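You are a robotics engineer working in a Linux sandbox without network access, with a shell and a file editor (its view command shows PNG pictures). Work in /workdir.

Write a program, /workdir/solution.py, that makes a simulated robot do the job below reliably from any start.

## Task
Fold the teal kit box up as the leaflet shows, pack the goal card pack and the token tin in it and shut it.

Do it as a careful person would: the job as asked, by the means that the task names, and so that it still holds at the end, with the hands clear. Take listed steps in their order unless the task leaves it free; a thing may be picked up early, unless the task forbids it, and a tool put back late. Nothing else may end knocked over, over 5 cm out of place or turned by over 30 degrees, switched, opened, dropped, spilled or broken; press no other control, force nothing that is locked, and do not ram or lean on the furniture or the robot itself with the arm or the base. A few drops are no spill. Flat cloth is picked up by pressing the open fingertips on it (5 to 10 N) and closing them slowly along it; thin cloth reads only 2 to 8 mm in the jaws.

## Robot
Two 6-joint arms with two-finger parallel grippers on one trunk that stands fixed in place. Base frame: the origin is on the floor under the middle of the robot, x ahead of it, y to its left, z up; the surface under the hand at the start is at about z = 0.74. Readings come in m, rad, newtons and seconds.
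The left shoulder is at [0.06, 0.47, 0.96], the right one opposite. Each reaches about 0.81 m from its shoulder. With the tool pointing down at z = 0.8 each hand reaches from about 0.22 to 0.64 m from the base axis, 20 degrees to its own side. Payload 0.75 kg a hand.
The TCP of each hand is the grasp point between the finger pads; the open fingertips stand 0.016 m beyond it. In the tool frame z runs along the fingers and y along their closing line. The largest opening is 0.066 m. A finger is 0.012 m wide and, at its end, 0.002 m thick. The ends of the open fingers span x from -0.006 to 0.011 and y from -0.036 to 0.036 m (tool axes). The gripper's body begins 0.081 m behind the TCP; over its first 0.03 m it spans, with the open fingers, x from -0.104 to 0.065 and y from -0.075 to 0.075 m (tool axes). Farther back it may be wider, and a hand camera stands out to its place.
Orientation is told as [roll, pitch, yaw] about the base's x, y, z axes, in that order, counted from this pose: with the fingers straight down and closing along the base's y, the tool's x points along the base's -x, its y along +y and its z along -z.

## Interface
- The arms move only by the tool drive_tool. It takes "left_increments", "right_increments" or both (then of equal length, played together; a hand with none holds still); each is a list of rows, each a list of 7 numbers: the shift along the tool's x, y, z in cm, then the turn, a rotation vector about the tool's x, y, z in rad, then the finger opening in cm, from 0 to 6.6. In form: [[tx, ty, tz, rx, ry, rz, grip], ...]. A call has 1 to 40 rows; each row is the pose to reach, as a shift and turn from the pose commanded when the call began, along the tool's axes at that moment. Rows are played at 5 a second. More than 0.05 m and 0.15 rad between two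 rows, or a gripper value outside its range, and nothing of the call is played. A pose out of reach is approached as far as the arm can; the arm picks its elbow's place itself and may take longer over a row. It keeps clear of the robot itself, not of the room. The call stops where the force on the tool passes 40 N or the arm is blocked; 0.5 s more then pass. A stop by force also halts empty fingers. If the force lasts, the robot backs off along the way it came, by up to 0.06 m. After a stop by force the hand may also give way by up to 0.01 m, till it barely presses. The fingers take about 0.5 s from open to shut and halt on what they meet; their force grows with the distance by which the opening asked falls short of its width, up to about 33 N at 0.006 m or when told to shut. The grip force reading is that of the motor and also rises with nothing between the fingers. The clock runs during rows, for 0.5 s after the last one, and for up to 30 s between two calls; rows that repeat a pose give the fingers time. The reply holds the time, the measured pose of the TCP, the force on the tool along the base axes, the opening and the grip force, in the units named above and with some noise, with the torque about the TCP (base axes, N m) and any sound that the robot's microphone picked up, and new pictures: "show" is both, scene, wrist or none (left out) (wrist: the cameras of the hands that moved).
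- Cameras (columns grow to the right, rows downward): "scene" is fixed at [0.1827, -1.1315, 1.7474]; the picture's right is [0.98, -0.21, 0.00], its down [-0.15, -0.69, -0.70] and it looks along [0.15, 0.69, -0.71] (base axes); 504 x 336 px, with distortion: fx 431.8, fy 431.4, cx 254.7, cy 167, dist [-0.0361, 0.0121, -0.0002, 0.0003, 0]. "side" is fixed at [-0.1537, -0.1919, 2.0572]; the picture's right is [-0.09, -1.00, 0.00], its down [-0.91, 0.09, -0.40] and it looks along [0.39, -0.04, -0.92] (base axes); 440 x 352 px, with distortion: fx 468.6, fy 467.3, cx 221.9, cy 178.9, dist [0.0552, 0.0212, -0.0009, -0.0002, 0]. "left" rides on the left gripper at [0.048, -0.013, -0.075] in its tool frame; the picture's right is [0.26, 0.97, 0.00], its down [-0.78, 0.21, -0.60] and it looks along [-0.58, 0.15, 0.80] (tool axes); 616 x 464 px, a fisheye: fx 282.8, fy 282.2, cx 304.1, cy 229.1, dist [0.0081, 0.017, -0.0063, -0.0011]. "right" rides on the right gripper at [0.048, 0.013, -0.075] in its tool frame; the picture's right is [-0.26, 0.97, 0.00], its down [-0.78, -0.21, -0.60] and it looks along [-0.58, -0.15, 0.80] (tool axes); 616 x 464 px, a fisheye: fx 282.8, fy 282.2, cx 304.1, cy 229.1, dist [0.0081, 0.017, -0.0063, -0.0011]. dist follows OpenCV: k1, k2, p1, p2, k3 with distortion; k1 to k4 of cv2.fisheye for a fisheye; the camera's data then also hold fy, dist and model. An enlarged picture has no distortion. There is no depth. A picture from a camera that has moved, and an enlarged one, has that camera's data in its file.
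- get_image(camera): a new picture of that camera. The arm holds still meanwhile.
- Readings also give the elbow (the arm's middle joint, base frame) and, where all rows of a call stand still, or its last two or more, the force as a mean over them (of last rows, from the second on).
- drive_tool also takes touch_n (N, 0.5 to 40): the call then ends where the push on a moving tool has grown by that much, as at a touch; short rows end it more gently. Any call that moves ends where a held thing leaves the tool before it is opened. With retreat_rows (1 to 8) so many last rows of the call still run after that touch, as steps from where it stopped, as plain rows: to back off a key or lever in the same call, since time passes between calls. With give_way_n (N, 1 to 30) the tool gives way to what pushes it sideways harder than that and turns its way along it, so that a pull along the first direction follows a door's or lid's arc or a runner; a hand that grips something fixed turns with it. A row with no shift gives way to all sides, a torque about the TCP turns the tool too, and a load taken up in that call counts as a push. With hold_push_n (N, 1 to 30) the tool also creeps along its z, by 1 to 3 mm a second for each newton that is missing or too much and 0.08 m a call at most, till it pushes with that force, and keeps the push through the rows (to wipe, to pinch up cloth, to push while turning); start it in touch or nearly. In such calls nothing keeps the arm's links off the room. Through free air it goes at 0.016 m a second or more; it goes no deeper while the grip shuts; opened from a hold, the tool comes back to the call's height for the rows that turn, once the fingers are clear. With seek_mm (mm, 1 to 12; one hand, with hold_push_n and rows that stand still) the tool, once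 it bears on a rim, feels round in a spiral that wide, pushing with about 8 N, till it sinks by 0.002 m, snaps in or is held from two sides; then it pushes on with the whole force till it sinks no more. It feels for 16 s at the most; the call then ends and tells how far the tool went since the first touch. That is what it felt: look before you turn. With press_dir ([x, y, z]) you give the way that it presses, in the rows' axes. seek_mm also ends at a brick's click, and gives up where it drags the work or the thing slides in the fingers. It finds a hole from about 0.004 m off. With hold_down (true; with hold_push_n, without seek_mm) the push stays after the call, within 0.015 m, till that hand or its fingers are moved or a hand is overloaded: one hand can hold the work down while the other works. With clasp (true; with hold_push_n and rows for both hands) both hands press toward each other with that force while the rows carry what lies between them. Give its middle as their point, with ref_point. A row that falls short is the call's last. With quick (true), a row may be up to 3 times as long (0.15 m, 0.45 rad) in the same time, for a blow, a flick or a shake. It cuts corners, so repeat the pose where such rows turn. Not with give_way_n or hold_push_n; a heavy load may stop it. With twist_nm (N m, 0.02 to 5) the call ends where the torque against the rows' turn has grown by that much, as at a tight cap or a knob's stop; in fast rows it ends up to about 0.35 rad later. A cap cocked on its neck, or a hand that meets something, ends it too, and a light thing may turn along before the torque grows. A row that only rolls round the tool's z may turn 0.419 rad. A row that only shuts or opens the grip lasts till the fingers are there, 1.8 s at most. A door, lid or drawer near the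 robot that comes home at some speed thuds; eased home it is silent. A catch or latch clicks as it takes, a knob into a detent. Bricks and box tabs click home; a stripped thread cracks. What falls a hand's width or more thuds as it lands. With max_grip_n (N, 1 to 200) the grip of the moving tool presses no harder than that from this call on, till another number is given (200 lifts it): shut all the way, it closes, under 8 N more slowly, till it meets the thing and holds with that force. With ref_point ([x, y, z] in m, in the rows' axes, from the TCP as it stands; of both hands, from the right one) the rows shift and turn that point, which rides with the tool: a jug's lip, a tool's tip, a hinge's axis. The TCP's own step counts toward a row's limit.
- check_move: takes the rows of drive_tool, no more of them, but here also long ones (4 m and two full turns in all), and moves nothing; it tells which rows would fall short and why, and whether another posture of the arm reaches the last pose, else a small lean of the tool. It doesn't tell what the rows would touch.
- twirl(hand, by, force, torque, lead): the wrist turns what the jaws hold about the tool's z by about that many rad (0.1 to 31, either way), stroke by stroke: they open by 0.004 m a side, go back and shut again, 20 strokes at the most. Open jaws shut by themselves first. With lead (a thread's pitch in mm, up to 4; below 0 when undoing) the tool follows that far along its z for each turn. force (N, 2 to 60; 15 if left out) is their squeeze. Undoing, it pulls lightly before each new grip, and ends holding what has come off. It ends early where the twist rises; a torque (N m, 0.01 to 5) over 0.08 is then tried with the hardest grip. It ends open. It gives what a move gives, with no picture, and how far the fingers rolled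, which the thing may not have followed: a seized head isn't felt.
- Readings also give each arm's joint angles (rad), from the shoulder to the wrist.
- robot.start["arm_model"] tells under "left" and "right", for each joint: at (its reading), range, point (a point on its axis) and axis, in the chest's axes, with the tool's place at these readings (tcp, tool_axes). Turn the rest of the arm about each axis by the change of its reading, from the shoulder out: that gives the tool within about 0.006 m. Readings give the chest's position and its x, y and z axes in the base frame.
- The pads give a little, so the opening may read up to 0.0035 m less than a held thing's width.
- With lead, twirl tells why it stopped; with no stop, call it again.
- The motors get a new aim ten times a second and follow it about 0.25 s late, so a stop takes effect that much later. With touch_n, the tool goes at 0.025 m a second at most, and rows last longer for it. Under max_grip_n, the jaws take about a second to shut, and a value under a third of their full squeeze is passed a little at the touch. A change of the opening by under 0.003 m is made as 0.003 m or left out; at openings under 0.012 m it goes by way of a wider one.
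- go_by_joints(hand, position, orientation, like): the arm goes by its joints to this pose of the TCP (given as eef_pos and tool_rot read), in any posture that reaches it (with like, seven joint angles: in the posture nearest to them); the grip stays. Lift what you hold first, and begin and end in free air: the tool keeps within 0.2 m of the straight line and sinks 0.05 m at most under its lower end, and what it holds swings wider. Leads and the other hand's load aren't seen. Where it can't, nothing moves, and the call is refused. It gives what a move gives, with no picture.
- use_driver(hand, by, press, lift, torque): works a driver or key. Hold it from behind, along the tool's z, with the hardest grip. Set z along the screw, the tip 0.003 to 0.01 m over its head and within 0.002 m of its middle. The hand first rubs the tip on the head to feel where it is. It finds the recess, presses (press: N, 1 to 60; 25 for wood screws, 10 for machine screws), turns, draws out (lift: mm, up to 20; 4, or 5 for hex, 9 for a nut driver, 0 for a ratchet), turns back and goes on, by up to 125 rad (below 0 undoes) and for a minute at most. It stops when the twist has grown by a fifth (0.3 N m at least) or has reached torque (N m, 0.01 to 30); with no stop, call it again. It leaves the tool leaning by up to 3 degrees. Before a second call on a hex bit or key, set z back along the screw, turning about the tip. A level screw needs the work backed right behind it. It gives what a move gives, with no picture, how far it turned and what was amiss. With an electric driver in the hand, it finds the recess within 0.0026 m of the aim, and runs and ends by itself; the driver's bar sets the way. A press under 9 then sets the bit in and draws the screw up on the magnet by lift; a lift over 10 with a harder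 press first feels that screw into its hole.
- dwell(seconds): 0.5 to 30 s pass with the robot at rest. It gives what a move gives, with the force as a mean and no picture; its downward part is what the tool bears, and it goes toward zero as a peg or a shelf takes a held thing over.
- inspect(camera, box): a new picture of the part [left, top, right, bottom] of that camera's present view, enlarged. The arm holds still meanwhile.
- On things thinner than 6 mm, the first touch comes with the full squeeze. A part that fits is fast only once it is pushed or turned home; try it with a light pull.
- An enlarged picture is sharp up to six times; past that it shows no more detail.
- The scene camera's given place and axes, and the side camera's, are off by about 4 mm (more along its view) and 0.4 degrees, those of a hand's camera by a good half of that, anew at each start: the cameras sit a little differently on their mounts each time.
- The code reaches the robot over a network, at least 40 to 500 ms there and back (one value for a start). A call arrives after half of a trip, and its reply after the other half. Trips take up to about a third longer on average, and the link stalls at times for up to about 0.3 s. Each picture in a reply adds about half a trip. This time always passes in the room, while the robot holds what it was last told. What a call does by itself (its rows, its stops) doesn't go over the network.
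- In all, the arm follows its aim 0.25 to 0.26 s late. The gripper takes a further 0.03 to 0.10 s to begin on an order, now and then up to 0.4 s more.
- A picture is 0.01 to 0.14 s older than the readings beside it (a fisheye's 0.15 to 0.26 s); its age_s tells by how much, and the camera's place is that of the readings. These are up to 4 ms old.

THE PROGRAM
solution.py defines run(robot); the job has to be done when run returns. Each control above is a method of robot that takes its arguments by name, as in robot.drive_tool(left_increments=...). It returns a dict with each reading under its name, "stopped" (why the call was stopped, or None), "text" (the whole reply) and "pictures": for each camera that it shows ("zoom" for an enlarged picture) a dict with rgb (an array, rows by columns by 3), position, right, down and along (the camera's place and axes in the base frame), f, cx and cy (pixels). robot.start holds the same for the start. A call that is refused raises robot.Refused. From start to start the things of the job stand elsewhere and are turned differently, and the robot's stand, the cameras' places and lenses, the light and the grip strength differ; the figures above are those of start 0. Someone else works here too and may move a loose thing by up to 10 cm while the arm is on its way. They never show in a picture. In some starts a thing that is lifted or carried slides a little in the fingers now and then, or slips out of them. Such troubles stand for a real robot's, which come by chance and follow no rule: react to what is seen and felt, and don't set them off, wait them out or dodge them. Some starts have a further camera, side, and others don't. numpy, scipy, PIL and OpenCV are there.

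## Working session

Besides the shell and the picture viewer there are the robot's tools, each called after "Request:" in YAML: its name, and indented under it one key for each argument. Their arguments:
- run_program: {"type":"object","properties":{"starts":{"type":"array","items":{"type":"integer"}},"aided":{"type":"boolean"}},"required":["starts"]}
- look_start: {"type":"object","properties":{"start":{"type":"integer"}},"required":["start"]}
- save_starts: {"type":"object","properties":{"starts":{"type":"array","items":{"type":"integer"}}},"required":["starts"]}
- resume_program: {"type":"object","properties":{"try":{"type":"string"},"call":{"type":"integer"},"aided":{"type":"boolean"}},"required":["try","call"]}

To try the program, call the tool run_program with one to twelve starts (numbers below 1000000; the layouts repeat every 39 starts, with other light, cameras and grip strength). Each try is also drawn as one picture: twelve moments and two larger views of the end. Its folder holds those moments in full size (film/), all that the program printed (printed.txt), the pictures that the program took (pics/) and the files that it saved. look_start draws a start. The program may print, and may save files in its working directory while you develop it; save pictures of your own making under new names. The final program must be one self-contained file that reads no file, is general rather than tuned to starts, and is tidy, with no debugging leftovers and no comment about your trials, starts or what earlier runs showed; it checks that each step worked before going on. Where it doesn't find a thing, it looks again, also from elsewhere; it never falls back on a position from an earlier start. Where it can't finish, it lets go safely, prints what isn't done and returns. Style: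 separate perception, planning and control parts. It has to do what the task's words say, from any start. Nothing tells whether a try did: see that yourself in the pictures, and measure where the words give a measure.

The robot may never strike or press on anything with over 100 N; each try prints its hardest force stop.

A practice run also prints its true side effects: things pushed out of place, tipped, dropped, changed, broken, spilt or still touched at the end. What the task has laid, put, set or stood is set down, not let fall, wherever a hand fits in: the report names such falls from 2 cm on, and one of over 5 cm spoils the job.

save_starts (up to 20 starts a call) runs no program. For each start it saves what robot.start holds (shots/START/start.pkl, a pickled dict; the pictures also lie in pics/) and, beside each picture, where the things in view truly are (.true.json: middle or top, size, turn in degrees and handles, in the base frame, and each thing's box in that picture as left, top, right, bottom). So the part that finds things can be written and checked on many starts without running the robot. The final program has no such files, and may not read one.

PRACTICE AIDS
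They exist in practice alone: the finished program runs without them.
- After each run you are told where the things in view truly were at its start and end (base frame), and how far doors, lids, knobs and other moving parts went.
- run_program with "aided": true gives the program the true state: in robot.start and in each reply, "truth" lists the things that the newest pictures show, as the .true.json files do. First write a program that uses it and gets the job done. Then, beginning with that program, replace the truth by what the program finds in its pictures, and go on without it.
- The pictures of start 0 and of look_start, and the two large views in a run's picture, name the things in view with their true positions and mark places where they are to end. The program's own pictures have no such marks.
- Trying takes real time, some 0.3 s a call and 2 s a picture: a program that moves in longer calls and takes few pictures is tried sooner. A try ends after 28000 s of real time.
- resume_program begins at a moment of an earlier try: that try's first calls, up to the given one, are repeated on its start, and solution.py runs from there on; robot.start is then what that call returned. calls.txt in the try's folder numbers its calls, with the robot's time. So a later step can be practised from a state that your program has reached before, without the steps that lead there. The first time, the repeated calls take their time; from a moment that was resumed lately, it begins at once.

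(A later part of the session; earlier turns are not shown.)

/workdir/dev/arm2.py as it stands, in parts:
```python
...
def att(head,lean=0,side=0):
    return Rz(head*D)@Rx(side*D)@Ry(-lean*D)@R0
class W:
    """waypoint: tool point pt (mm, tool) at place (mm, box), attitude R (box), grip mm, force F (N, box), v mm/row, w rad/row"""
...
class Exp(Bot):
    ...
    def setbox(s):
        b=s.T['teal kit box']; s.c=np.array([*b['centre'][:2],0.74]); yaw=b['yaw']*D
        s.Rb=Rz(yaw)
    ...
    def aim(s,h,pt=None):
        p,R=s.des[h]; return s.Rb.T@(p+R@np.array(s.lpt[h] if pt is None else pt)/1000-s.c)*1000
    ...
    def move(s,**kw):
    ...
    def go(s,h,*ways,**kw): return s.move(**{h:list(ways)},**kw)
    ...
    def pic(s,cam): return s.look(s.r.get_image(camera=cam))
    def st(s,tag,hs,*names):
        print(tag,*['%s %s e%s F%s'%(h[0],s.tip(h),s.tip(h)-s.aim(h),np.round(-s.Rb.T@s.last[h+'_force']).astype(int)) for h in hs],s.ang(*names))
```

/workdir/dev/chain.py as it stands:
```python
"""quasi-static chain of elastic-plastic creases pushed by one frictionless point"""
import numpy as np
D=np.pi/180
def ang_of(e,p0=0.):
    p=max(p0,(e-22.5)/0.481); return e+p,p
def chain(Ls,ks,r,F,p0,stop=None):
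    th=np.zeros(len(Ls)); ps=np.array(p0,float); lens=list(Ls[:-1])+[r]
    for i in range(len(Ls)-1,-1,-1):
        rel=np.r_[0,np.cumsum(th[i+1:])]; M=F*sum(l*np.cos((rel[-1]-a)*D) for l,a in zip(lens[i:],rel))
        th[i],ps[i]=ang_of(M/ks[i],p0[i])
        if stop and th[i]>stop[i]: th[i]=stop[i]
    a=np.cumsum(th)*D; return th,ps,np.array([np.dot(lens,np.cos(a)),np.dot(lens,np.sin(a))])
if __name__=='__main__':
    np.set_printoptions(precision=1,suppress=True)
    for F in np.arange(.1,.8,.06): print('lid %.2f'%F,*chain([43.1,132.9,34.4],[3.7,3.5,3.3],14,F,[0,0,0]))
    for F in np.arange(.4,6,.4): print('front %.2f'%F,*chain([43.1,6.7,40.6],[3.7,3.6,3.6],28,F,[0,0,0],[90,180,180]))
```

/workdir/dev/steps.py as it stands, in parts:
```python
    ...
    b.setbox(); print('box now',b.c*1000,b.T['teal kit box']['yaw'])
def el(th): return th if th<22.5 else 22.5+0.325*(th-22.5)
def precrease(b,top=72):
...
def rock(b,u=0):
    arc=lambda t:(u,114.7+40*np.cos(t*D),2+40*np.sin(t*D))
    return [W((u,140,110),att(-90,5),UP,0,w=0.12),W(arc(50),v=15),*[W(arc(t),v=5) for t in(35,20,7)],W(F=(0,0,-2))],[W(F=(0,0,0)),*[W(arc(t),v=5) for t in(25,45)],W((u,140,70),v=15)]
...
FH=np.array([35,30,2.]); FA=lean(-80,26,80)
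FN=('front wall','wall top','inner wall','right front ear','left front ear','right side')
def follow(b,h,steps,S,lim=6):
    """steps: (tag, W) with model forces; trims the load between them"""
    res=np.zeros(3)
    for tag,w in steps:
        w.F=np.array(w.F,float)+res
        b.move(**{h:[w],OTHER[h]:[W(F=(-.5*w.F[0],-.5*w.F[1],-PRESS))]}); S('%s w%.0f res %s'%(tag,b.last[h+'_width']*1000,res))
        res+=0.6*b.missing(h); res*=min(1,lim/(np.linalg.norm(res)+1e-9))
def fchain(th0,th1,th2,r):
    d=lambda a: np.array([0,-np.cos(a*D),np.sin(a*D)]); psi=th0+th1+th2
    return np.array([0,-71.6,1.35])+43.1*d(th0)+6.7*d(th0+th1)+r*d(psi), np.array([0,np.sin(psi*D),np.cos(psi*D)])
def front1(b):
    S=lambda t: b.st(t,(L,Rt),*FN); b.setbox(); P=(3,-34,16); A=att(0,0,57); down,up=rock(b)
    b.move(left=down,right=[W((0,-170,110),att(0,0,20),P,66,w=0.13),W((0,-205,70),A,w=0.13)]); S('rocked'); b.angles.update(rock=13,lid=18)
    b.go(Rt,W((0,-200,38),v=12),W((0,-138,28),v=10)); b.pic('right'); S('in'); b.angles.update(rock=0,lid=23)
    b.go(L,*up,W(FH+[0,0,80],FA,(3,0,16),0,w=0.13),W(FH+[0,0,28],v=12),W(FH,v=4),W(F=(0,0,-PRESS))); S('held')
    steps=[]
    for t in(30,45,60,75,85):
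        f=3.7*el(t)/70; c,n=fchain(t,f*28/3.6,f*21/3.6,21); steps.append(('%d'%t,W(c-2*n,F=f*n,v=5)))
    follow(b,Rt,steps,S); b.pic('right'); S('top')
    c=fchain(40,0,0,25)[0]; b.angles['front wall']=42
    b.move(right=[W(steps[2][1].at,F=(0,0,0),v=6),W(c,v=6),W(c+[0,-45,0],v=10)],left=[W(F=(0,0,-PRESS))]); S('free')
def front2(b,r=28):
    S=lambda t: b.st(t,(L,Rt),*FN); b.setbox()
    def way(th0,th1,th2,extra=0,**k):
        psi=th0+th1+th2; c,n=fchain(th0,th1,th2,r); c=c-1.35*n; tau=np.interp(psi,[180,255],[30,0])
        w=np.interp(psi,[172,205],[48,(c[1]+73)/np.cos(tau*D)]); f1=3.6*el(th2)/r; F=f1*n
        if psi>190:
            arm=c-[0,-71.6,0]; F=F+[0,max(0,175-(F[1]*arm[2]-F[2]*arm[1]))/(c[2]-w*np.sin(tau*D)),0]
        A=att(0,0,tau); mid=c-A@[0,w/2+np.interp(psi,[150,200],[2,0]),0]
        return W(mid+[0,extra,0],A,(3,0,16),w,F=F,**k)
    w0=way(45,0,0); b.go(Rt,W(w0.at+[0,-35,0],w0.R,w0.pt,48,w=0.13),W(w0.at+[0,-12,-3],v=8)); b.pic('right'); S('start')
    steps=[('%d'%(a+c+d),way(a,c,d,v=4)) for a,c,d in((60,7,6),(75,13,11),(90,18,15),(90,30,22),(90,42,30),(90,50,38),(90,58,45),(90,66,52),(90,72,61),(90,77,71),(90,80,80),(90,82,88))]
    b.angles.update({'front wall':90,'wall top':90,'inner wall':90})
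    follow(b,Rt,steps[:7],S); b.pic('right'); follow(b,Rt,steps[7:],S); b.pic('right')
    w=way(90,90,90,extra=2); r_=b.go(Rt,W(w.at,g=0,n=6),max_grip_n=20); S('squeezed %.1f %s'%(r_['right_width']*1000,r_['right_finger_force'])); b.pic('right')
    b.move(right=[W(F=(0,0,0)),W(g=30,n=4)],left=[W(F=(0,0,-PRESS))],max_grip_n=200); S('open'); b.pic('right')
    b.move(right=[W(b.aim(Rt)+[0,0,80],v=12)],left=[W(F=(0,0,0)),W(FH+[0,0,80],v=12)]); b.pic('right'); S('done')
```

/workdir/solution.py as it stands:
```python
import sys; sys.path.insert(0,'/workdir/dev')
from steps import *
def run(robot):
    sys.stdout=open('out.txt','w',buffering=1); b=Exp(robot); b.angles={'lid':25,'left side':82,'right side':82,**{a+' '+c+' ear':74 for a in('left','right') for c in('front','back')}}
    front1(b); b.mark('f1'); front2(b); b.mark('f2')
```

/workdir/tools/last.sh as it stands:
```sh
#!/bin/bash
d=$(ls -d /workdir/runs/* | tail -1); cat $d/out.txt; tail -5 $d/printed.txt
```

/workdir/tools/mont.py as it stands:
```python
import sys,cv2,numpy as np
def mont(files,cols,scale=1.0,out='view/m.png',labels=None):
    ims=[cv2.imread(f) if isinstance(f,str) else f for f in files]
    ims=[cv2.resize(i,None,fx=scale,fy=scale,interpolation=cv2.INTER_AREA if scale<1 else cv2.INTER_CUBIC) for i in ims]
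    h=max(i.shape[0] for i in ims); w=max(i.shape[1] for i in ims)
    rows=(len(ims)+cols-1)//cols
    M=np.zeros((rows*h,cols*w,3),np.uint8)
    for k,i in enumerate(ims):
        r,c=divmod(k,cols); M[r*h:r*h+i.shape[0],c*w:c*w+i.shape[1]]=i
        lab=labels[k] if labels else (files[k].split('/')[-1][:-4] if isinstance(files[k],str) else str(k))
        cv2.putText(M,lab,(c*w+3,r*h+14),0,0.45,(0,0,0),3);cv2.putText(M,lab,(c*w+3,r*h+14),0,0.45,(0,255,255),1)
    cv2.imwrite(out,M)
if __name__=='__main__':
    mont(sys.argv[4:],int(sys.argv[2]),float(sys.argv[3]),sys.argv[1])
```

```bash
cd /workdir && tools/last.sh | sed 's/ l \[[^]]*\] e\[[^]]*\] F\[[^]]*\]//g' | cut -c1-190; P=runs/030_start0/pics; ls $P | grep png | tr '\n' ' '; python3 tools/mont.py view/m.png 2 0.8 $(ls $P/*right.png | tail -2) $(ls runs/030_start0/film/* | tail -2); ls runs/030_start0/film
```

```text
resume 238.3 238.3
rocked r [  -2.2 -205.2   69. ] e[-2.2 -0.2 -1. ] F[-1  0 -2] fw=-1.2 wt=0.5 iw=0.6 rfe=74.1 lfe=74.5 rs=80.7? box 0 5 31 y3 t14
in r [   0.6 -136.8   28.6] e[0.6 1.2 0.6] F[ 4  3 -4] fw=-1.2 wt=0.5 iw=0.6 rfe=74.1 lfe=74.5 rs=80.7? box 0 6 31 y3 t15
held r [   1.4 -136.7   27.4] e[ 1.4  1.3 -0.6] F[ 2  3 -2] fw=19.3 wt=6.9 iw=5.5 rfe=74.0 lfe=74.5 rs=80.7 box 1 2 1 y2 t0
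30 w66 res [0. 0. 0.] r [   1.3 -129.9   41.3] e[ 1.3 -0.3 -0.2] F[0 1 8] fw=30.5 wt=6.9 iw=5.5 rfe=74.0 lfe=74.5 rs=80.7 box 1 2 1 y2 t0
45 w66 res [-0.3 -0.2  0.3] r [   0.7 -115.9   56.7] e[0.7 0.  0.8] F[0 2 5] fw=47.3 wt=6.9 iw=5.5 rfe=76.2 lfe=77.1 rs=78.1 box 1 2 1 y2 t0
60 w66 res [-0.3 -0.2  0. ] r [  1.1 -97.4  67.1] e[1.1 1.4 1.2] F[-2  2  6] fw=63.8 wt=6.9 iw=5.5 rfe=81.1 lfe=81.7 rs=75.6 box 1 2 1 y2 t0
75 w66 res [-0.8 -0.7  0.1] r [ -1.3 -77.7  70.7] e[-1.3  1.9  0.1] F[ 4  6 -2] fw=79.3 wt=6.8 iw=5.5 rfe=86.2 lfe=86.5 rs=75.2 box 1 2 1 y2 t0
85 w66 res [-0.9 -1.3  0.4] r [ -1.7 -66.1  69.7] e[-1.7  0.5 -0.9] F[ 4  5 -2] fw=89.6 wt=6.4 iw=5.2 rfe=89.9 lfe=89.8 rs=75.2 box 1 2 1 y2 t0
top r [ -1.7 -66.1  69.7] e[-1.7  0.5 -0.9] F[ 4  5 -2] fw=89.6 wt=6.4 iw=5.2 rfe=89.9 lfe=89.8 rs=75.2 box 1 2 1 y2 t0
free r [  -1.4 -173.6   49.7] e[-1.4  0.3  0.2] F[-5 -3  5] fw=43.3 wt=1.4 iw=1.4 rfe=74.1 lfe=74.5 rs=75.2 box 1 2 1 y2 t0
mark f1 265.5 wall 32
start r [   0.1 -162.3   39.8] e[ 0.1 -0.2  0.4] F[ 5  3 -3] fw=43.3 wt=1.4 iw=1.4 rfe=74.1 lfe=74.5 rs=75.2 box 0 0 1 y2 t0
73 w48 res [0. 0. 0.] r [   2.  -127.9   59.5] e[ 2.  -0.2  1.3] F[ 4  5 -2] fw=65.4 wt=2.4 iw=1.8 rfe=81.0 lfe=81.5 rs=73.9 box 0 0 1 y2 t0
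99 w48 res [-0.2  0.  -0.5] r [   1.6 -102.1   64.2] e[ 1.6  0.4 -0.3] F[4 6 0] fw=82.2 wt=3.6 iw=2.9 rfe=87.0 lfe=87.1 rs=73.9 box 0 0 1 y2 t0
123 w48 res [-0.8 -0.5  0.1] r [  1.6 -79.   62.3] e[ 1.6 -1.1  0.2] F[ 5  8 -3] fw=94.8 wt=10.2 iw=7.8 rfe=106.9 lfe=108.6 rs=73.9 box 0 0 1 y2 t0
142 w48 res [-0.9 -0.4 -0. ] r [  0. -70.  57.] e[ 0.  -0.4  1.4] F[ 5  8 -6] fw=96.6 wt=19.4 iw=12.1 rfe=115.9 lfe=118.6 rs=72.8 box 0 0 1 y2 t0
162 w48 res [-0.5  0.2 -0.9] r [  0.7 -61.4  49.2] e[0.7 1.6 2.6] F[ 3  5 -8] fw=97.0 wt=39.2 iw=12.3 rfe=116.0 lfe=118.2 rs=71.6 box 0 0 1 y2 t0
178 w46 res [-0.6  0.1 -1.8] r [  1.1 -56.1  44.5] e[1.1 3.4 5.5] F[  3   4 -11] fw=97.3 wt=50.4 iw=14.0 rfe=122.4 lfe=122.1 rs=73.6 box 0 0 1 y2 t0
193 w42 res [-0.6  0.  -3.6] r [  1.4 -54.8  44. ] e[1.4 2.7 9.8] F[  7  15 -19] fw=97.8 wt=52.2 iw=15.9 rfe=129.1 lfe=124.9 rs=74.5 box 0 0 1 y2 t0
208 w34 res [0. 0. 0.] r [  2.6 -51.1  46.6] e[ 2.6  5.5 17. ] F[ 13  21 -24] fw=97.7 wt=53.4 iw=17.3 rfe=128.9 lfe=126.8 rs=74.9 box 0 0 1 y2 t0
!! 281.6 stopped in row 2 (right hand): the force on the tool passed its limit  ['stopped in row 2 (right hand): the force on the tool passed its limit at 40 N (the readings are from after t
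139_right.png 147_right.png 150_right.png 159_right.png 00_118s.png
01_125s.png
02_141s.png
03_151s.png
04_162s.png
05_172s.png
06_196s.png
07_210s.png
08_221s.png
09_235s.png
10_270s.png
11_282s.png
```

View /workdir/view/m.png

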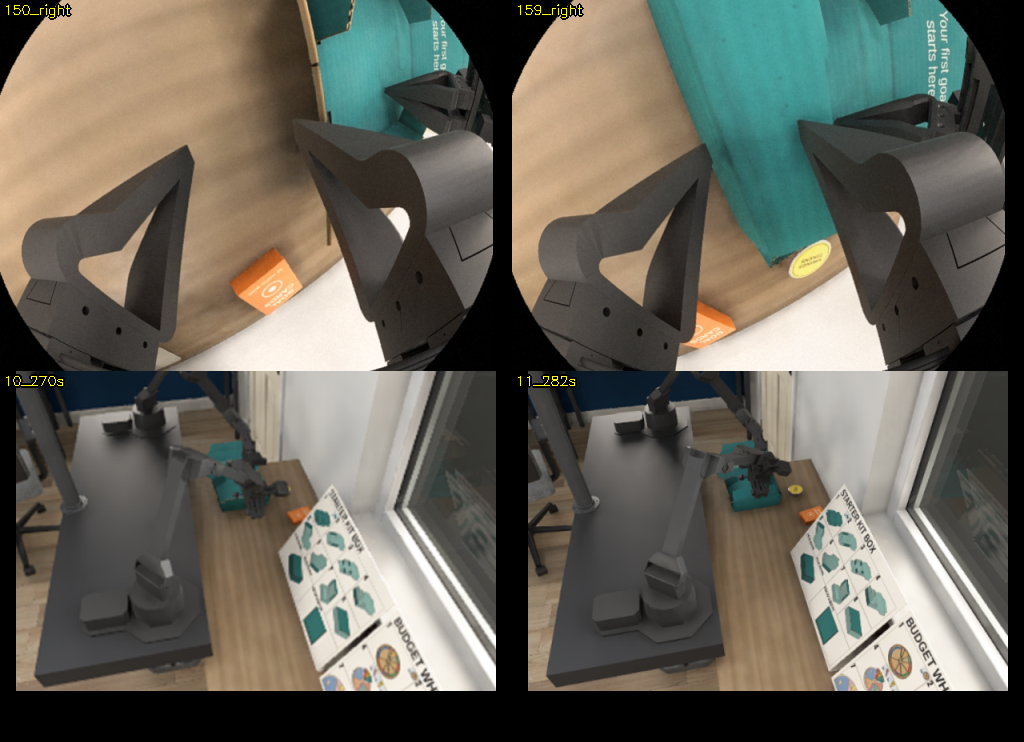

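```bash
cd /workdir && python3 - <<'E'
s=open('dev/steps.py').read()
s=s[:s.index('def front1')]
s+='''MY=120
def front1(b):
    S=lambda t: b.st(t,(L,Rt),*FN); b.setbox(); P=(3,-33,16); A=att(0,0,57); down,up=rock(b)
    b.move(left=down,right=[W((0,-170,110),att(0,0,20),P,66,w=0.13),W((0,-205,70),A,w=0.13)]); S('rocked'); b.angles.update(rock=13,lid=18)
    b.go(Rt,W((0,-200,38),v=12),W((0,-141,28),v=10)); b.pic('right'); S('in'); b.angles.update(rock=0,lid=23)
    b.go(L,*up,W((0,170,130))); S('rest')
    b.go(Rt,*[W((0,-141,28),A,(3,-w/2,16),w) for w in(55,44,33,22,12)],W((0,-141,28),A,(3,-1,16),0,n=4)); S('pinch %.1f'%(b.last['right_width']*1000))
    def way(a,c,d,f=1): return W(fchain(a,c,d,19.6)[0],att(0,0,90-a-c-d),(3,0,16),F=(0,0,-f*MY/43),v=4,w=0.1)
    for k in((8,28,16),(3,50,20),(2,75,22),(2,95,22)): b.go(Rt,way(*k)); S(str(k))
    b.pic('right'); S('top')
    b.go(Rt,way(2,75,12,.5),way(2,52,4,0),W(g=30,n=3)); S('open')
    b.go(Rt,W(b.aim(Rt)+[0,-25,40],v=10)); b.pic('right'); S('free')
def front2(b,r=28):
    S=lambda t: b.st(t,(L,Rt),*FN); b.setbox()
    def way(th0,th1,th2,**k):
        psi=th0+th1+th2; c,n=fchain(th0,th1,th2,r); c=c-1.35*n; tau=np.interp(psi,[80,110,180,255],[22,30,30,0]); F=MY/r*min(1,th2/20)*n
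        A=att(0,0,tau); wn=np.array([0,np.sin(th0*D),np.cos(th0*D)]); touch=((c-[0,-71.6,1.35])@wn+1.35)/(A[:,1]@wn)
        w=np.interp(psi,[160,195],[46,min(touch,46)]) if psi>160 else 46
        if psi>185:
            arm=c-[0,-71.6,0]; F=F+[0,max(0,MY-(F[1]*arm[2]-F[2]*arm[1]))/(c[2]-w*np.sin(tau*D)),0]
        mid=c-A@[0,w/2+np.interp(psi,[150,200],[2,0]),0]
        return W(mid,A,(3,0,16),w,F=F,**k)
    w0=way(0,55,0)
    b.move(left=[W(FH+[0,0,80],FA,(3,0,16),0,w=0.13),W(FH+[0,0,12],v=12),W(FH,v=4),W(F=(0,0,-PRESS))],right=[W(w0.at+[0,-30,50],w0.R,w0.pt,46,w=0.13),W(w0.at+[0,-25,2],v=8)]); b.pic('right'); S('start')
    steps=[(str((a,c,d)),way(a,c,d,v=4)) for a,c,d in((3,65,10),(20,70,15),(40,70,17),(58,70,20),(70,70,24),(78,72,32),(83,74,42),(86,76,54),(88,80,64),(89,84,74),(90,86,83))]
    follow(b,Rt,steps[:5],S,3); b.pic('right'); b.angles.update({'front wall':90,'wall top':90,'inner wall':90}); follow(b,Rt,steps[5:],S,3); b.pic('right')
    w=way(90,90,90); r_=b.go(Rt,W(w.at+[0,1,0],g=0,n=6),max_grip_n=20); S('squeezed %.1f %s'%(r_['right_width']*1000,r_['right_finger_force'])); b.pic('right')
    b.move(right=[W(F=(0,0,0)),W(g=30,n=4)],left=[W(F=(0,0,-PRESS))],max_grip_n=200); S('open'); b.pic('right')
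    b.move(right=[W(b.aim(Rt)+[0,0,80],v=12)],left=[W(F=(0,0,0)),W(FH+[0,0,80],v=12)]); b.pic('right'); S('done')
'''
s=s.replace("def el(th): return th if th<22.5 else 22.5+0.325*(th-22.5)","def el(th): return th if th<22.5 else 22.5+0.325*(th-22.5)")
open('dev/steps.py','w').write(s)
E
python3 tools/dry.py 0 ear-11 2>&1 | tail -1; grep CLEAR /tmp/dry/out.txt | cut -c1-150 | head
```

```text
dry ok 34 calls 288 s
```

```bash
cd /workdir && cat solution.py && cat dev/arm2.py && cat dev/steps.py
```

```text
import sys; sys.path.insert(0,'/workdir/dev')
from steps import *
def run(robot):
    sys.stdout=open('out.txt','w',buffering=1); b=Exp(robot); b.angles={'lid':25,'left side':82,'right side':82,**{a+' '+c+' ear':74 for a in('left','right') for c in('front','back')}}
    front1(b); b.mark('f1'); front2(b); b.mark('f2')
from arm0 import *
import os,copy,time,sys,model
DRY=os.getcwd()=='/tmp/dry'
np.set_printoptions(precision=1,suppress=True,linewidth=170)
CAL0={'left':np.array([0.35,0.07,-0.07,-0.97,0.07,-0.41])*D,'right':np.array([-0.99,0.82,-1.04,1.05,2.01,0.67])*D}
KP=np.array([43,265,227,10.4,37,10.4])*1.3
L,Rt='left','right'
def att(head,lean=0,side=0):
    return Rz(head*D)@Rx(side*D)@Ry(-lean*D)@R0
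class W:
    """waypoint: tool point pt (mm, tool) at place (mm, box), attitude R (box), grip mm, force F (N, box), v mm/row, w rad/row"""
    def __init__(s,at=None,R=None,pt=None,g=None,F=None,v=20,w=0.08,n=1): s.at,s.R,s.pt,s.g,s.F,s.v,s.w,s.n=at,R,pt,g,F,v,w,n
class Exp(Bot):
    def __init__(s,robot,cal=CAL0):
        super().__init__(robot); s.cal=cal; s.sg={h:np.zeros(6) for h in s.kin}; s.qd={}; s.des={}; s.T={}; s.ref={}
        s.lpt={h:np.array([3.,0,16]) for h in s.kin}; s.load={h:np.zeros(3) for h in s.kin}; s.states={}; s.t0=time.time()
        s.truth(robot.start); s.resumed=None
        if os.path.exists('/workdir/dev/state.pkl') and robot.start['t']>1:
            st=pickle.load(open('/workdir/dev/state.pkl','rb')); k=min(st,key=lambda t:abs(t-robot.start['t'])); print('resume',k,robot.start['t']); s.__dict__.update(copy.deepcopy(st[k])); s.states={t:v for t,v in st.items() if t<=k}
        else: s.setbox()
    def rec(s,r,tag): super().rec(r,tag); s.truth(r)
    def mark(s,name=''):
        s.resumed=name
        s.states[s.last['t']]=copy.deepcopy({k:getattr(s,k) for k in('cmd','grip','sg','qd','des','ref','T','c','Rb','load','lpt','resumed')}); pickle.dump(s.states,open('state.pkl','wb')); print('mark',name,s.last['t'],'wall %.0f'%(time.time()-s.t0))
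    def truth(s,r):
        for t in r.get('truth',[]): s.T[t['name'].replace('teal kit box ','')]=t
    def setbox(s):
        b=s.T['teal kit box']; s.c=np.array([*b['centre'][:2],0.74]); yaw=b['yaw']*D
        s.Rb=Rz(yaw)
    def ang(s,*names):
        b=s.T['teal kit box']; now={t['name'].replace('teal kit box ','') for t in s.last.get('truth',[])}
        d=s.Rb.T@(np.array(b['centre'])-s.c)*1000
        return ' '.join('%s=%s%s'%(''.join(w[0] for w in n.split()),s.T.get(n,{}).get('now'),'' if n in now else '?') for n in names)+' box %d %d %d y%d t%d'%(*d.round(),b['yaw'],b['tilt'])
    def err(s,h,q,F,pt):
        p,R,J,P=s.kin[h].fk(q,True); hand=p-R[:,2]*0.12
        M=np.array([np.cross(hand-P[j],[0,0,-1])@J[3:,j] for j in range(6)])
        sag=np.array([0,0.04,0.032,0.12,0.15,0])*M
        fr=np.array([0.0017,0.002+0.028*abs(M[1]),0.0075,0.003,0.003,0.003])
        return sag-fr*s.sg[h]-J.T@np.r_[F,np.cross(R@pt/1000,F)]/KP
    def true(s,h): return s.kin[h].fk(s.q(h)+s.cal[h])
    def tip(s,h,pt=None):
        p,R=s.true(h); return s.Rb.T@(p+R@np.array(s.lpt[h] if pt is None else pt)/1000-s.c)*1000
    def aim(s,h,pt=None):
        p,R=s.des[h]; return s.Rb.T@(p+R@np.array(s.lpt[h] if pt is None else pt)/1000-s.c)*1000
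    def init(s,h,p,R,like=None):
        s.joints(h,p,R); s.qd[h]=s.kin[h].ik(p,R,s.q(h)); s.des[h]=s.kin[h].fk(s.qd[h]+s.cal[h]); s.ref[h]=s.qd[h].copy(); s.load[h]=np.zeros(3)
    def plan(s,h,ways):
        out=[]; p0,Rc=s.des[h]; g=s.grip[h]; F0=s.load[h]; pt=s.lpt[h]
        for k in ways:
            pt=pt if k.pt is None else np.array(k.pt,float); a=p0+Rc@pt/1000
            R=Rc if k.R is None else s.Rb@k.R; b=a if k.at is None else s.c+s.Rb@np.array(k.at,float)/1000
            F=F0 if k.F is None else s.Rb@np.array(k.F,float); g=g if k.g is None else k.g/1000; d=logr(Rc.T@R)
            n=int(max(k.n,np.ceil(max(np.linalg.norm(b-a)*1000/k.v,np.linalg.norm(d)/k.w,np.linalg.norm((F-F0)*[1,1,.5])/3.5)-1e-6)))
            k.used=n
            for i in range(1,n+1):
                t=i/n; Ri=Rc@rv(d*t); out.append((a+(b-a)*t-Ri@pt/1000,Ri,g,F0+(F-F0)*t,pt))
            p0,Rc,F0=out[-1][0],R,F
        return out
    def move(s,**kw):
        ways={h:kw.pop(h) for h in list(kw) if h in s.kin}; paths={h:s.plan(h,w) for h,w in ways.items()}
        if len(ways)==2 and len(ways[L])==len(ways[Rt]):
            for a,b in zip(ways[L],ways[Rt]): a.n=b.n=max(a.used,b.used)
            paths={h:s.plan(h,w) for h,w in ways.items()}
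        n=max(map(len,paths.values())); C={}; sing=None
        if DRY: s.check(paths,n)
        else: s.save()
        for h,path in paths.items():
            path=path+[path[-1]]*(n-len(path)); K=s.kin[h]; C[h]=[]; q=s.qd[h]
            for p,R,g,F,pt in path:
                q=K.ik(p,R,q+s.cal[h])-s.cal[h]
                assert np.linalg.norm(K.fk(q+s.cal[h])[0]-p)<1e-3 and q[2]>0.1 and (q>K.rng[:,0]+.03).all() and (q<K.rng[:,1]-.03).all(),('reach',h,p*1000,q/D)
                m=np.abs(q-s.ref[h])>0.002; s.sg[h]=np.where(m,np.sign(q-s.ref[h]),s.sg[h]); s.ref[h]=np.where(m,q,s.ref[h])
                C[h].append((*K.fk(q-s.err(h,q,F,pt)),g))
                if DRY and abs(q[4])<12*D: sing=round(q[4]/D)
            s.qd[h]=q; s.des[h]=path[-1][:2]; s.load[h]=F; s.lpt[h]=pt
        if sing is not None: print('   CLEAR singular',s.last['t'],sing)
        for i in range(0,n,40):
            r=s.rows({h:c[i:i+40] for h,c in C.items()},**(kw if i+40>=n else {}))
            ex=[l for l in r['text'].split('\n') if (':' not in l[:45] or l.startswith('stopped') or 'sound' in l) and 'allow a turn' not in l and l]
            if r['stopped'] or ex: print('!!',r['t'],str(r['stopped'])[:70],str(ex)[:150])
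            if r['stopped']: raise SystemExit
        return r
    def check(s,paths,n):
        m={}
        for i in sorted(set(range(0,n,2))|{n-1}):
            X={}
            for h in s.des:
                p,R,g=(paths[h][min(i,len(paths[h])-1)][:3] if h in paths else (*s.des[h],s.grip[h])); X[h]={k:P@R.T+p*1000 for k,P in model.hand(g*1000).items()}
            A={h:np.vstack(list(x.values())) for h,x in X.items()}; d={'hands':model.cKDTree(A[L]).query(A[Rt][::2],distance_upper_bound=40)[0].min()}
            for h in paths:
                P=A[h]; d[h[0]+'-plate']=np.hypot(np.maximum(P[:,0]-170,0),np.maximum(np.abs(P[:,2]-811.5)-21.5,0)).min(); d[h[0]+'-table']=X[h]['body'][:,2].min()-740
                T=model.frames(getattr(s,'angles',{})); Y=(X[h]['body']-s.c*1000)@s.Rb
                for k in T: d[h[0]+'-'+k]=model.pdist(Y,T,k)
            for k,v in d.items(): m[k]=min(m.get(k,99),v)
            if d['hands']<12 and d['hands']==m['hands']:
                dd,ii=model.cKDTree(A[L]).query(A[Rt][::2]); j=dd.argmin(); loc=lambda h,x: ((x-(paths[h][min(i,len(paths[h])-1)][0] if h in paths else s.des[h][0])*1000)@(paths[h][min(i,len(paths[h])-1)][1] if h in paths else s.des[h][1])).round()
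                where='row %d/%d left %s right %s'%(i,n,loc(L,A[L][ii[j]]),loc(Rt,A[Rt][::2][j]))
        bad={k:round(v) for k,v in m.items() if v<12}
        if bad: print('   CLEAR %.1f'%s.last['t'],bad,where if 'hands' in bad else '')
    def missing(s,h):
        p,R,J,_=s.kin[h].fk(s.qd[h],True); Jp=J[:3]+np.cross(J[3:].T,R@s.lpt[h]/1000).T
        if DRY: return np.zeros(3)
        return s.Rb.T@np.linalg.solve((Jp/KP)@Jp.T+np.eye(3)*3e-4,s.Rb@(s.aim(h)-s.tip(h))/1000)
    def go(s,h,*ways,**kw): return s.move(**{h:list(ways)},**kw)
    def look(s,r): s.truth(r); s.last=dict(s.last,truth=r.get('truth',[])); return r
    def zoom(s,cam,uvw,half):
        p=load_pic('/workdir/shots/0/pics/000_%s.png'%cam)
        c=proj(p,s.c+s.Rb@np.array(uvw)/1000); return s.look(s.r.inspect(camera=cam,box=[int(c[0]-half*1.3),int(c[1]-half),int(c[0]+half*1.3),int(c[1]+half)]))
    def pic(s,cam): return s.look(s.r.get_image(camera=cam))
    def st(s,tag,hs,*names):
        print(tag,*['%s %s e%s F%s'%(h[0],s.tip(h),s.tip(h)-s.aim(h),np.round(-s.Rb.T@s.last[h+'_force']).astype(int)) for h in hs],s.ang(*names))
from arm2 import *
H=(9,0,16); UP=(3,0,16)
def rel(b,c,yaw):
    return b.Rb.T@(np.array([*c,0.74])-b.c)*1000,b.Rb.T@Rz(yaw*D)
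import chain
def drag(b,c,yaw,F=8,pl=(0,35),pr=(0,-110)):
    b.pic('scene'); b.setbox(); P={L:np.array([*pl,2.]),Rt:np.array([*pr,2.])}; A={L:att(-90,25),Rt:att(90,30)}
    b.move(**{h:[W(P[h]+[0,0,80],A[h],H,0,w=0.12),W(P[h]+[0,0,7],v=12),W(P[h],v=3),W(F=(0,0,-F))] for h in P})
    t,Q=rel(b,c,yaw); d=logr(Q); ways={h:[] for h in P}; n=int(max(np.linalg.norm(t+Q@P[h]-P[h]) for h in P)/8)+1
    for h in P:
        e=t+Q@P[h]-P[h]; f=e/(np.linalg.norm(e)+1e-9)*F*0.3
        ways[h]=[W(t*i/n+rv(d*i/n)@P[h],rv(d*i/n)@A[h],F=f+[0,0,-F]) for i in range(1,n+1)]
    b.move(**ways); b.move(**{h:[W(F=(0,0,0)),W(t+Q@P[h]+[0,0,80],v=15)] for h in P})
    if DRY: b.T['teal kit box'].update(centre=[*c,.741],yaw=yaw); b.r.start['truth'][0].update(b.T['teal kit box'])
    b.setbox(); print('box now',b.c*1000,b.T['teal kit box']['yaw'])
def el(th): return th if th<22.5 else 22.5+0.325*(th-22.5)
def precrease(b,top=72):
    S=lambda t: b.st(t,(L,Rt),'back wall','lid','lid flap'); b.setbox(); P=(3,33,16); u=30; hold=np.array([-55,98,2.])
    arc=lambda t:(u,114.7+147*np.cos(t*D),147*np.sin(t*D)-3)
    b.move(left=[W((u,200,110),att(0,0,-20),P,66,w=0.12),W((u,305,60),att(0,0,-55),w=0.1),W((u,300,-14),v=8),W((u,262,-14),v=8)],
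           right=[W(hold+[0,-60,80],att(90,42),H,0,w=0.12),W(hold+[0,0,30]),W(hold+[0,0,8],v=12),W(hold,v=3),W(F=(0,0,-14))]); S('under')
    b.go(L,*[W(arc(t),v=10) for t in np.linspace(0,top,13)]); S('top'); b.pic('scene'); S('top')
    b.go(L,*[W(arc(t),v=14) for t in np.linspace(top,25,7)],W((u,305,70),v=12),W((u,305,150),att(0,0,-20))); S('free')
    b.angles={'lid':33}
    b.go(Rt,W(F=(0,0,0)),W(hold+[0,0,30],v=12),W((0,-60,100),att(0,0,30),g=66,w=0.12)); b.pic('scene'); S('done')
def rock(b,u=0):
    arc=lambda t:(u,114.7+40*np.cos(t*D),2+40*np.sin(t*D))
    return [W((u,140,110),att(-90,5),UP,0,w=0.12),W(arc(50),v=15),*[W(arc(t),v=5) for t in(35,20,7)],W(F=(0,0,-2))],[W(F=(0,0,0)),*[W(arc(t),v=5) for t in(25,45)],W((u,140,70),v=15)]
OTHER={L:Rt,Rt:L}; PRESS=15
def swing(b,h,P,e0,e1,r,rho,k,angles,S,back,zmin=0):
    """push a panel round its hinge P; e0/e1: its direction at 0/90 degrees"""
    P,e0,e1=(np.array(x,float) for x in(P,e0,e1)); res=np.zeros(3)
    def ax(t): e=e0*np.cos(t*D)+e1*np.sin(t*D); n=e1*np.cos(t*D)-e0*np.sin(t*D); return np.array([e,n,np.cross(e0,e1)])
    at=lambda t: np.maximum(P+np.array([r,-rho-1.35,0])@ax(t),[-1e3,-1e3,zmin])
    F=lambda t: (res+[0,k*el(t)/r,0])@ax(t)
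    hold=lambda f: W(F=(-.5*f[0],-.5*f[1],-PRESS))
    for t in angles:
        b.move(**{h:[W(at(t),F=F(t),v=3)],OTHER[h]:[hold(F(t))]}); S('%d'%t+' res %s'%res)
        res+=0.7*ax(t)@b.missing(h); res*=min(1,6/(np.linalg.norm(res)+1e-9))
    ts=np.linspace(t,back,4)[1:]; fs=[F(x)*f for x,f in zip(ts,(.55,.25,0))]
    return {h:[W(at(x),F=f,v=4) for x,f in zip(ts,fs)],OTHER[h]:[hold(f) for f in fs]}
def side(b,s,top=158,r=32):
    name='right side' if s>0 else 'left side'; S=lambda t: b.st(t,(L,Rt),name,name[:-4]+'front ear'); b.setbox()
    P=(3,-35,4); A=att(s*27,0,57); hold=np.array([-s*30,10,2.]); V=-58; u0=s*122; Z=8
    down,up=rock(b)
    b.move(left=down,right=[W((s*143,V-36,110),A,P,66,w=0.12)]); S('rocked'); b.angles.update(rock=11,lid=18)
    b.go(Rt,W((s*143,V-36,30),v=15),W((s*142,V-34,Z+3),v=8),W((u0,V,Z),v=8)); b.pic('right'); S('in'); b.angles.update(rock=0,lid=23)
    b.go(L,*up,W(hold+[0,0,60],att(-90,20),(9,0,16),66),W(hold+[0,0,28],v=12),W(hold,v=4),W(F=(0,0,-PRESS))); S('held')
    back=swing(b,Rt,(s*84,V,1.35),(s,0,0),(0,0,1),r,8,3.6,(30,45,60,75,90,105,120,135,148,top,top),S,80,Z)
    b.pic('right'); S('top'); b.move(**back); b.angles[name]=90
    b.move(left=[W(F=(0,0,0)),W(hold+[0,0,80],v=12)],right=[W((s*125,V,40),v=6),W((s*125,V,100))]); b.pic('right'); S('done')
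def lean(head,by,az): return rv(np.array([-np.sin(az*D),np.cos(az*D),0])*by*D)@att(head)
HOLD={(1,-1):((-40,55),lean(0,20,90)),(-1,-1):((-30,95),lean(-45,22,80)),(1,1):((0,-130),lean(0,28,-90)),(-1,1):((0,-130),lean(0,28,-90))}
def ear(b,s,f,top=145,r=30,z=30,sa=84):
    """f=-1 front, +1 back"""
    h=Rt if f<0 else L; o=OTHER[h]; head=-90*s*f
    name=('right' if s>0 else 'left')+(' front ear' if f<0 else ' back ear'); S=lambda t: b.st(t,(L,Rt),name,name.split()[0]+' side'); b.setbox()
    a=np.array([s*np.cos(sa*D),0,np.sin(sa*D)]); H=np.array([s*84,f*68.2,1.35])+a*z
    at=lambda t: H+rv(a*s*f*t*D)@[0,f*r,0]; way=lambda t,**k: W(at(t),att(head+s*f*t),v=6,w=0.12,**k)
    hold=np.array([*HOLD[s,f][0],2.]); mid=b.aim(h)*0+at(0)+[0,0,60]
    b.go(o,W(hold+[0,0,80],HOLD[s,f][1],(3,0,16),0,w=0.13),W(hold+[0,0,10],v=15),W(hold,v=4),W(F=(0,0,-PRESS)))
    b.go(h,W(mid,att(0),(3,0,10),30,w=0.13),W(mid,att(head),w=0.13),W(at(0)+[0,0,20]),W(at(0),v=8),W()); b.pic(h); S('held')
    b.go(h,W(g=0,n=4)); S('pinch %.1f'%(b.last[h+'_width']*1000))
    for ts in((15,30,45),(60,75,90),(105,120,135,top)): b.go(h,*map(way,ts)); S('%d %.1f'%(ts[-1],b.last[h+'_width']*1000))
    b.pic(h); S('top'); b.angles[name]=76
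    b.go(h,*map(way,(125,105,82)),W(g=20,n=3),W(at(82)+[0,0,70],v=12)); b.pic(h); S('free')
    b.go(o,W(F=(0,0,0)),W(hold+[0,0,80],v=12)); S('done')
def ears(b):
    for f in(-1,1):
        for s in(1,-1): ear(b,s,f); b.mark('ear%d%d'%(s,f))
        if f<0: b.go(Rt,W((0,-150,100),att(0),w=0.13))
FH=np.array([35,30,2.]); FA=lean(-80,26,80)
FN=('front wall','wall top','inner wall','right front ear','left front ear','right side')
def follow(b,h,steps,S,lim=6):
    """steps: (tag, W) with model forces; trims the load between them"""
    res=np.zeros(3)
    for tag,w in steps:
        w.F=np.array(w.F,float)+res
        b.move(**{h:[w],OTHER[h]:[W(F=(-.5*w.F[0],-.5*w.F[1],-PRESS))]}); S('%s w%.0f res %s'%(tag,b.last[h+'_width']*1000,res))
        res+=0.6*b.missing(h); res*=min(1,lim/(np.linalg.norm(res)+1e-9))
def fchain(th0,th1,th2,r):
    d=lambda a: np.array([0,-np.cos(a*D),np.sin(a*D)]); psi=th0+th1+th2
    return np.array([0,-71.6,1.35])+43.1*d(th0)+6.7*d(th0+th1)+r*d(psi), np.array([0,np.sin(psi*D),np.cos(psi*D)])
MY=120
def front1(b):
    S=lambda t: b.st(t,(L,Rt),*FN); b.setbox(); P=(3,-33,16); A=att(0,0,57); down,up=rock(b)
    b.move(left=down,right=[W((0,-170,110),att(0,0,20),P,66,w=0.13),W((0,-205,70),A,w=0.13)]); S('rocked'); b.angles.update(rock=13,lid=18)
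    b.go(Rt,W((0,-200,38),v=12),W((0,-141,28),v=10)); b.pic('right'); S('in'); b.angles.update(rock=0,lid=23)
    b.go(L,*up,W((0,170,130))); S('rest')
    b.go(Rt,*[W((0,-141,28),A,(3,-w/2,16),w) for w in(55,44,33,22,12)],W((0,-141,28),A,(3,-1,16),0,n=4)); S('pinch %.1f'%(b.last['right_width']*1000))
    def way(a,c,d,f=1): return W(fchain(a,c,d,19.6)[0],att(0,0,90-a-c-d),(3,0,16),F=(0,0,-f*MY/43),v=4,w=0.1)
    for k in((8,28,16),(3,50,20),(2,75,22),(2,95,22)): b.go(Rt,way(*k)); S(str(k))
    b.pic('right'); S('top')
    b.go(Rt,way(2,75,12,.5),way(2,52,4,0),W(g=30,n=3)); S('open')
    b.go(Rt,W(b.aim(Rt)+[0,-25,40],v=10)); b.pic('right'); S('free')
def front2(b,r=28):
    S=lambda t: b.st(t,(L,Rt),*FN); b.setbox()
    def way(th0,th1,th2,**k):
        psi=th0+th1+th2; c,n=fchain(th0,th1,th2,r); c=c-1.35*n; tau=np.interp(psi,[80,110,180,255],[22,30,30,0]); F=MY/r*min(1,th2/20)*n
        A=att(0,0,tau); wn=np.array([0,np.sin(th0*D),np.cos(th0*D)]); touch=((c-[0,-71.6,1.35])@wn+1.35)/(A[:,1]@wn)
        w=np.interp(psi,[160,195],[46,min(touch,46)]) if psi>160 else 46
        if psi>185:
            arm=c-[0,-71.6,0]; F=F+[0,max(0,MY-(F[1]*arm[2]-F[2]*arm[1]))/(c[2]-w*np.sin(tau*D)),0]
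        mid=c-A@[0,w/2+np.interp(psi,[150,200],[2,0]),0]
        return W(mid,A,(3,0,16),w,F=F,**k)
    w0=way(0,55,0)
    b.move(left=[W(FH+[0,0,80],FA,(3,0,16),0,w=0.13),W(FH+[0,0,12],v=12),W(FH,v=4),W(F=(0,0,-PRESS))],right=[W(w0.at+[0,-30,50],w0.R,w0.pt,46,w=0.13),W(w0.at+[0,-25,2],v=8)]); b.pic('right'); S('start')
    steps=[(str((a,c,d)),way(a,c,d,v=4)) for a,c,d in((3,65,10),(20,70,15),(40,70,17),(58,70,20),(70,70,24),(78,72,32),(83,74,42),(86,76,54),(88,80,64),(89,84,74),(90,86,83))]
    follow(b,Rt,steps[:5],S,3); b.pic('right'); b.angles.update({'front wall':90,'wall top':90,'inner wall':90}); follow(b,Rt,steps[5:],S,3); b.pic('right')
    w=way(90,90,90); r_=b.go(Rt,W(w.at+[0,1,0],g=0,n=6),max_grip_n=20); S('squeezed %.1f %s'%(r_['right_width']*1000,r_['right_finger_force'])); b.pic('right')
    b.move(right=[W(F=(0,0,0)),W(g=30,n=4)],left=[W(F=(0,0,-PRESS))],max_grip_n=200); S('open'); b.pic('right')
    b.move(right=[W(b.aim(Rt)+[0,0,80],v=12)],left=[W(F=(0,0,0)),W(FH+[0,0,80],v=12)]); b.pic('right'); S('done')
```

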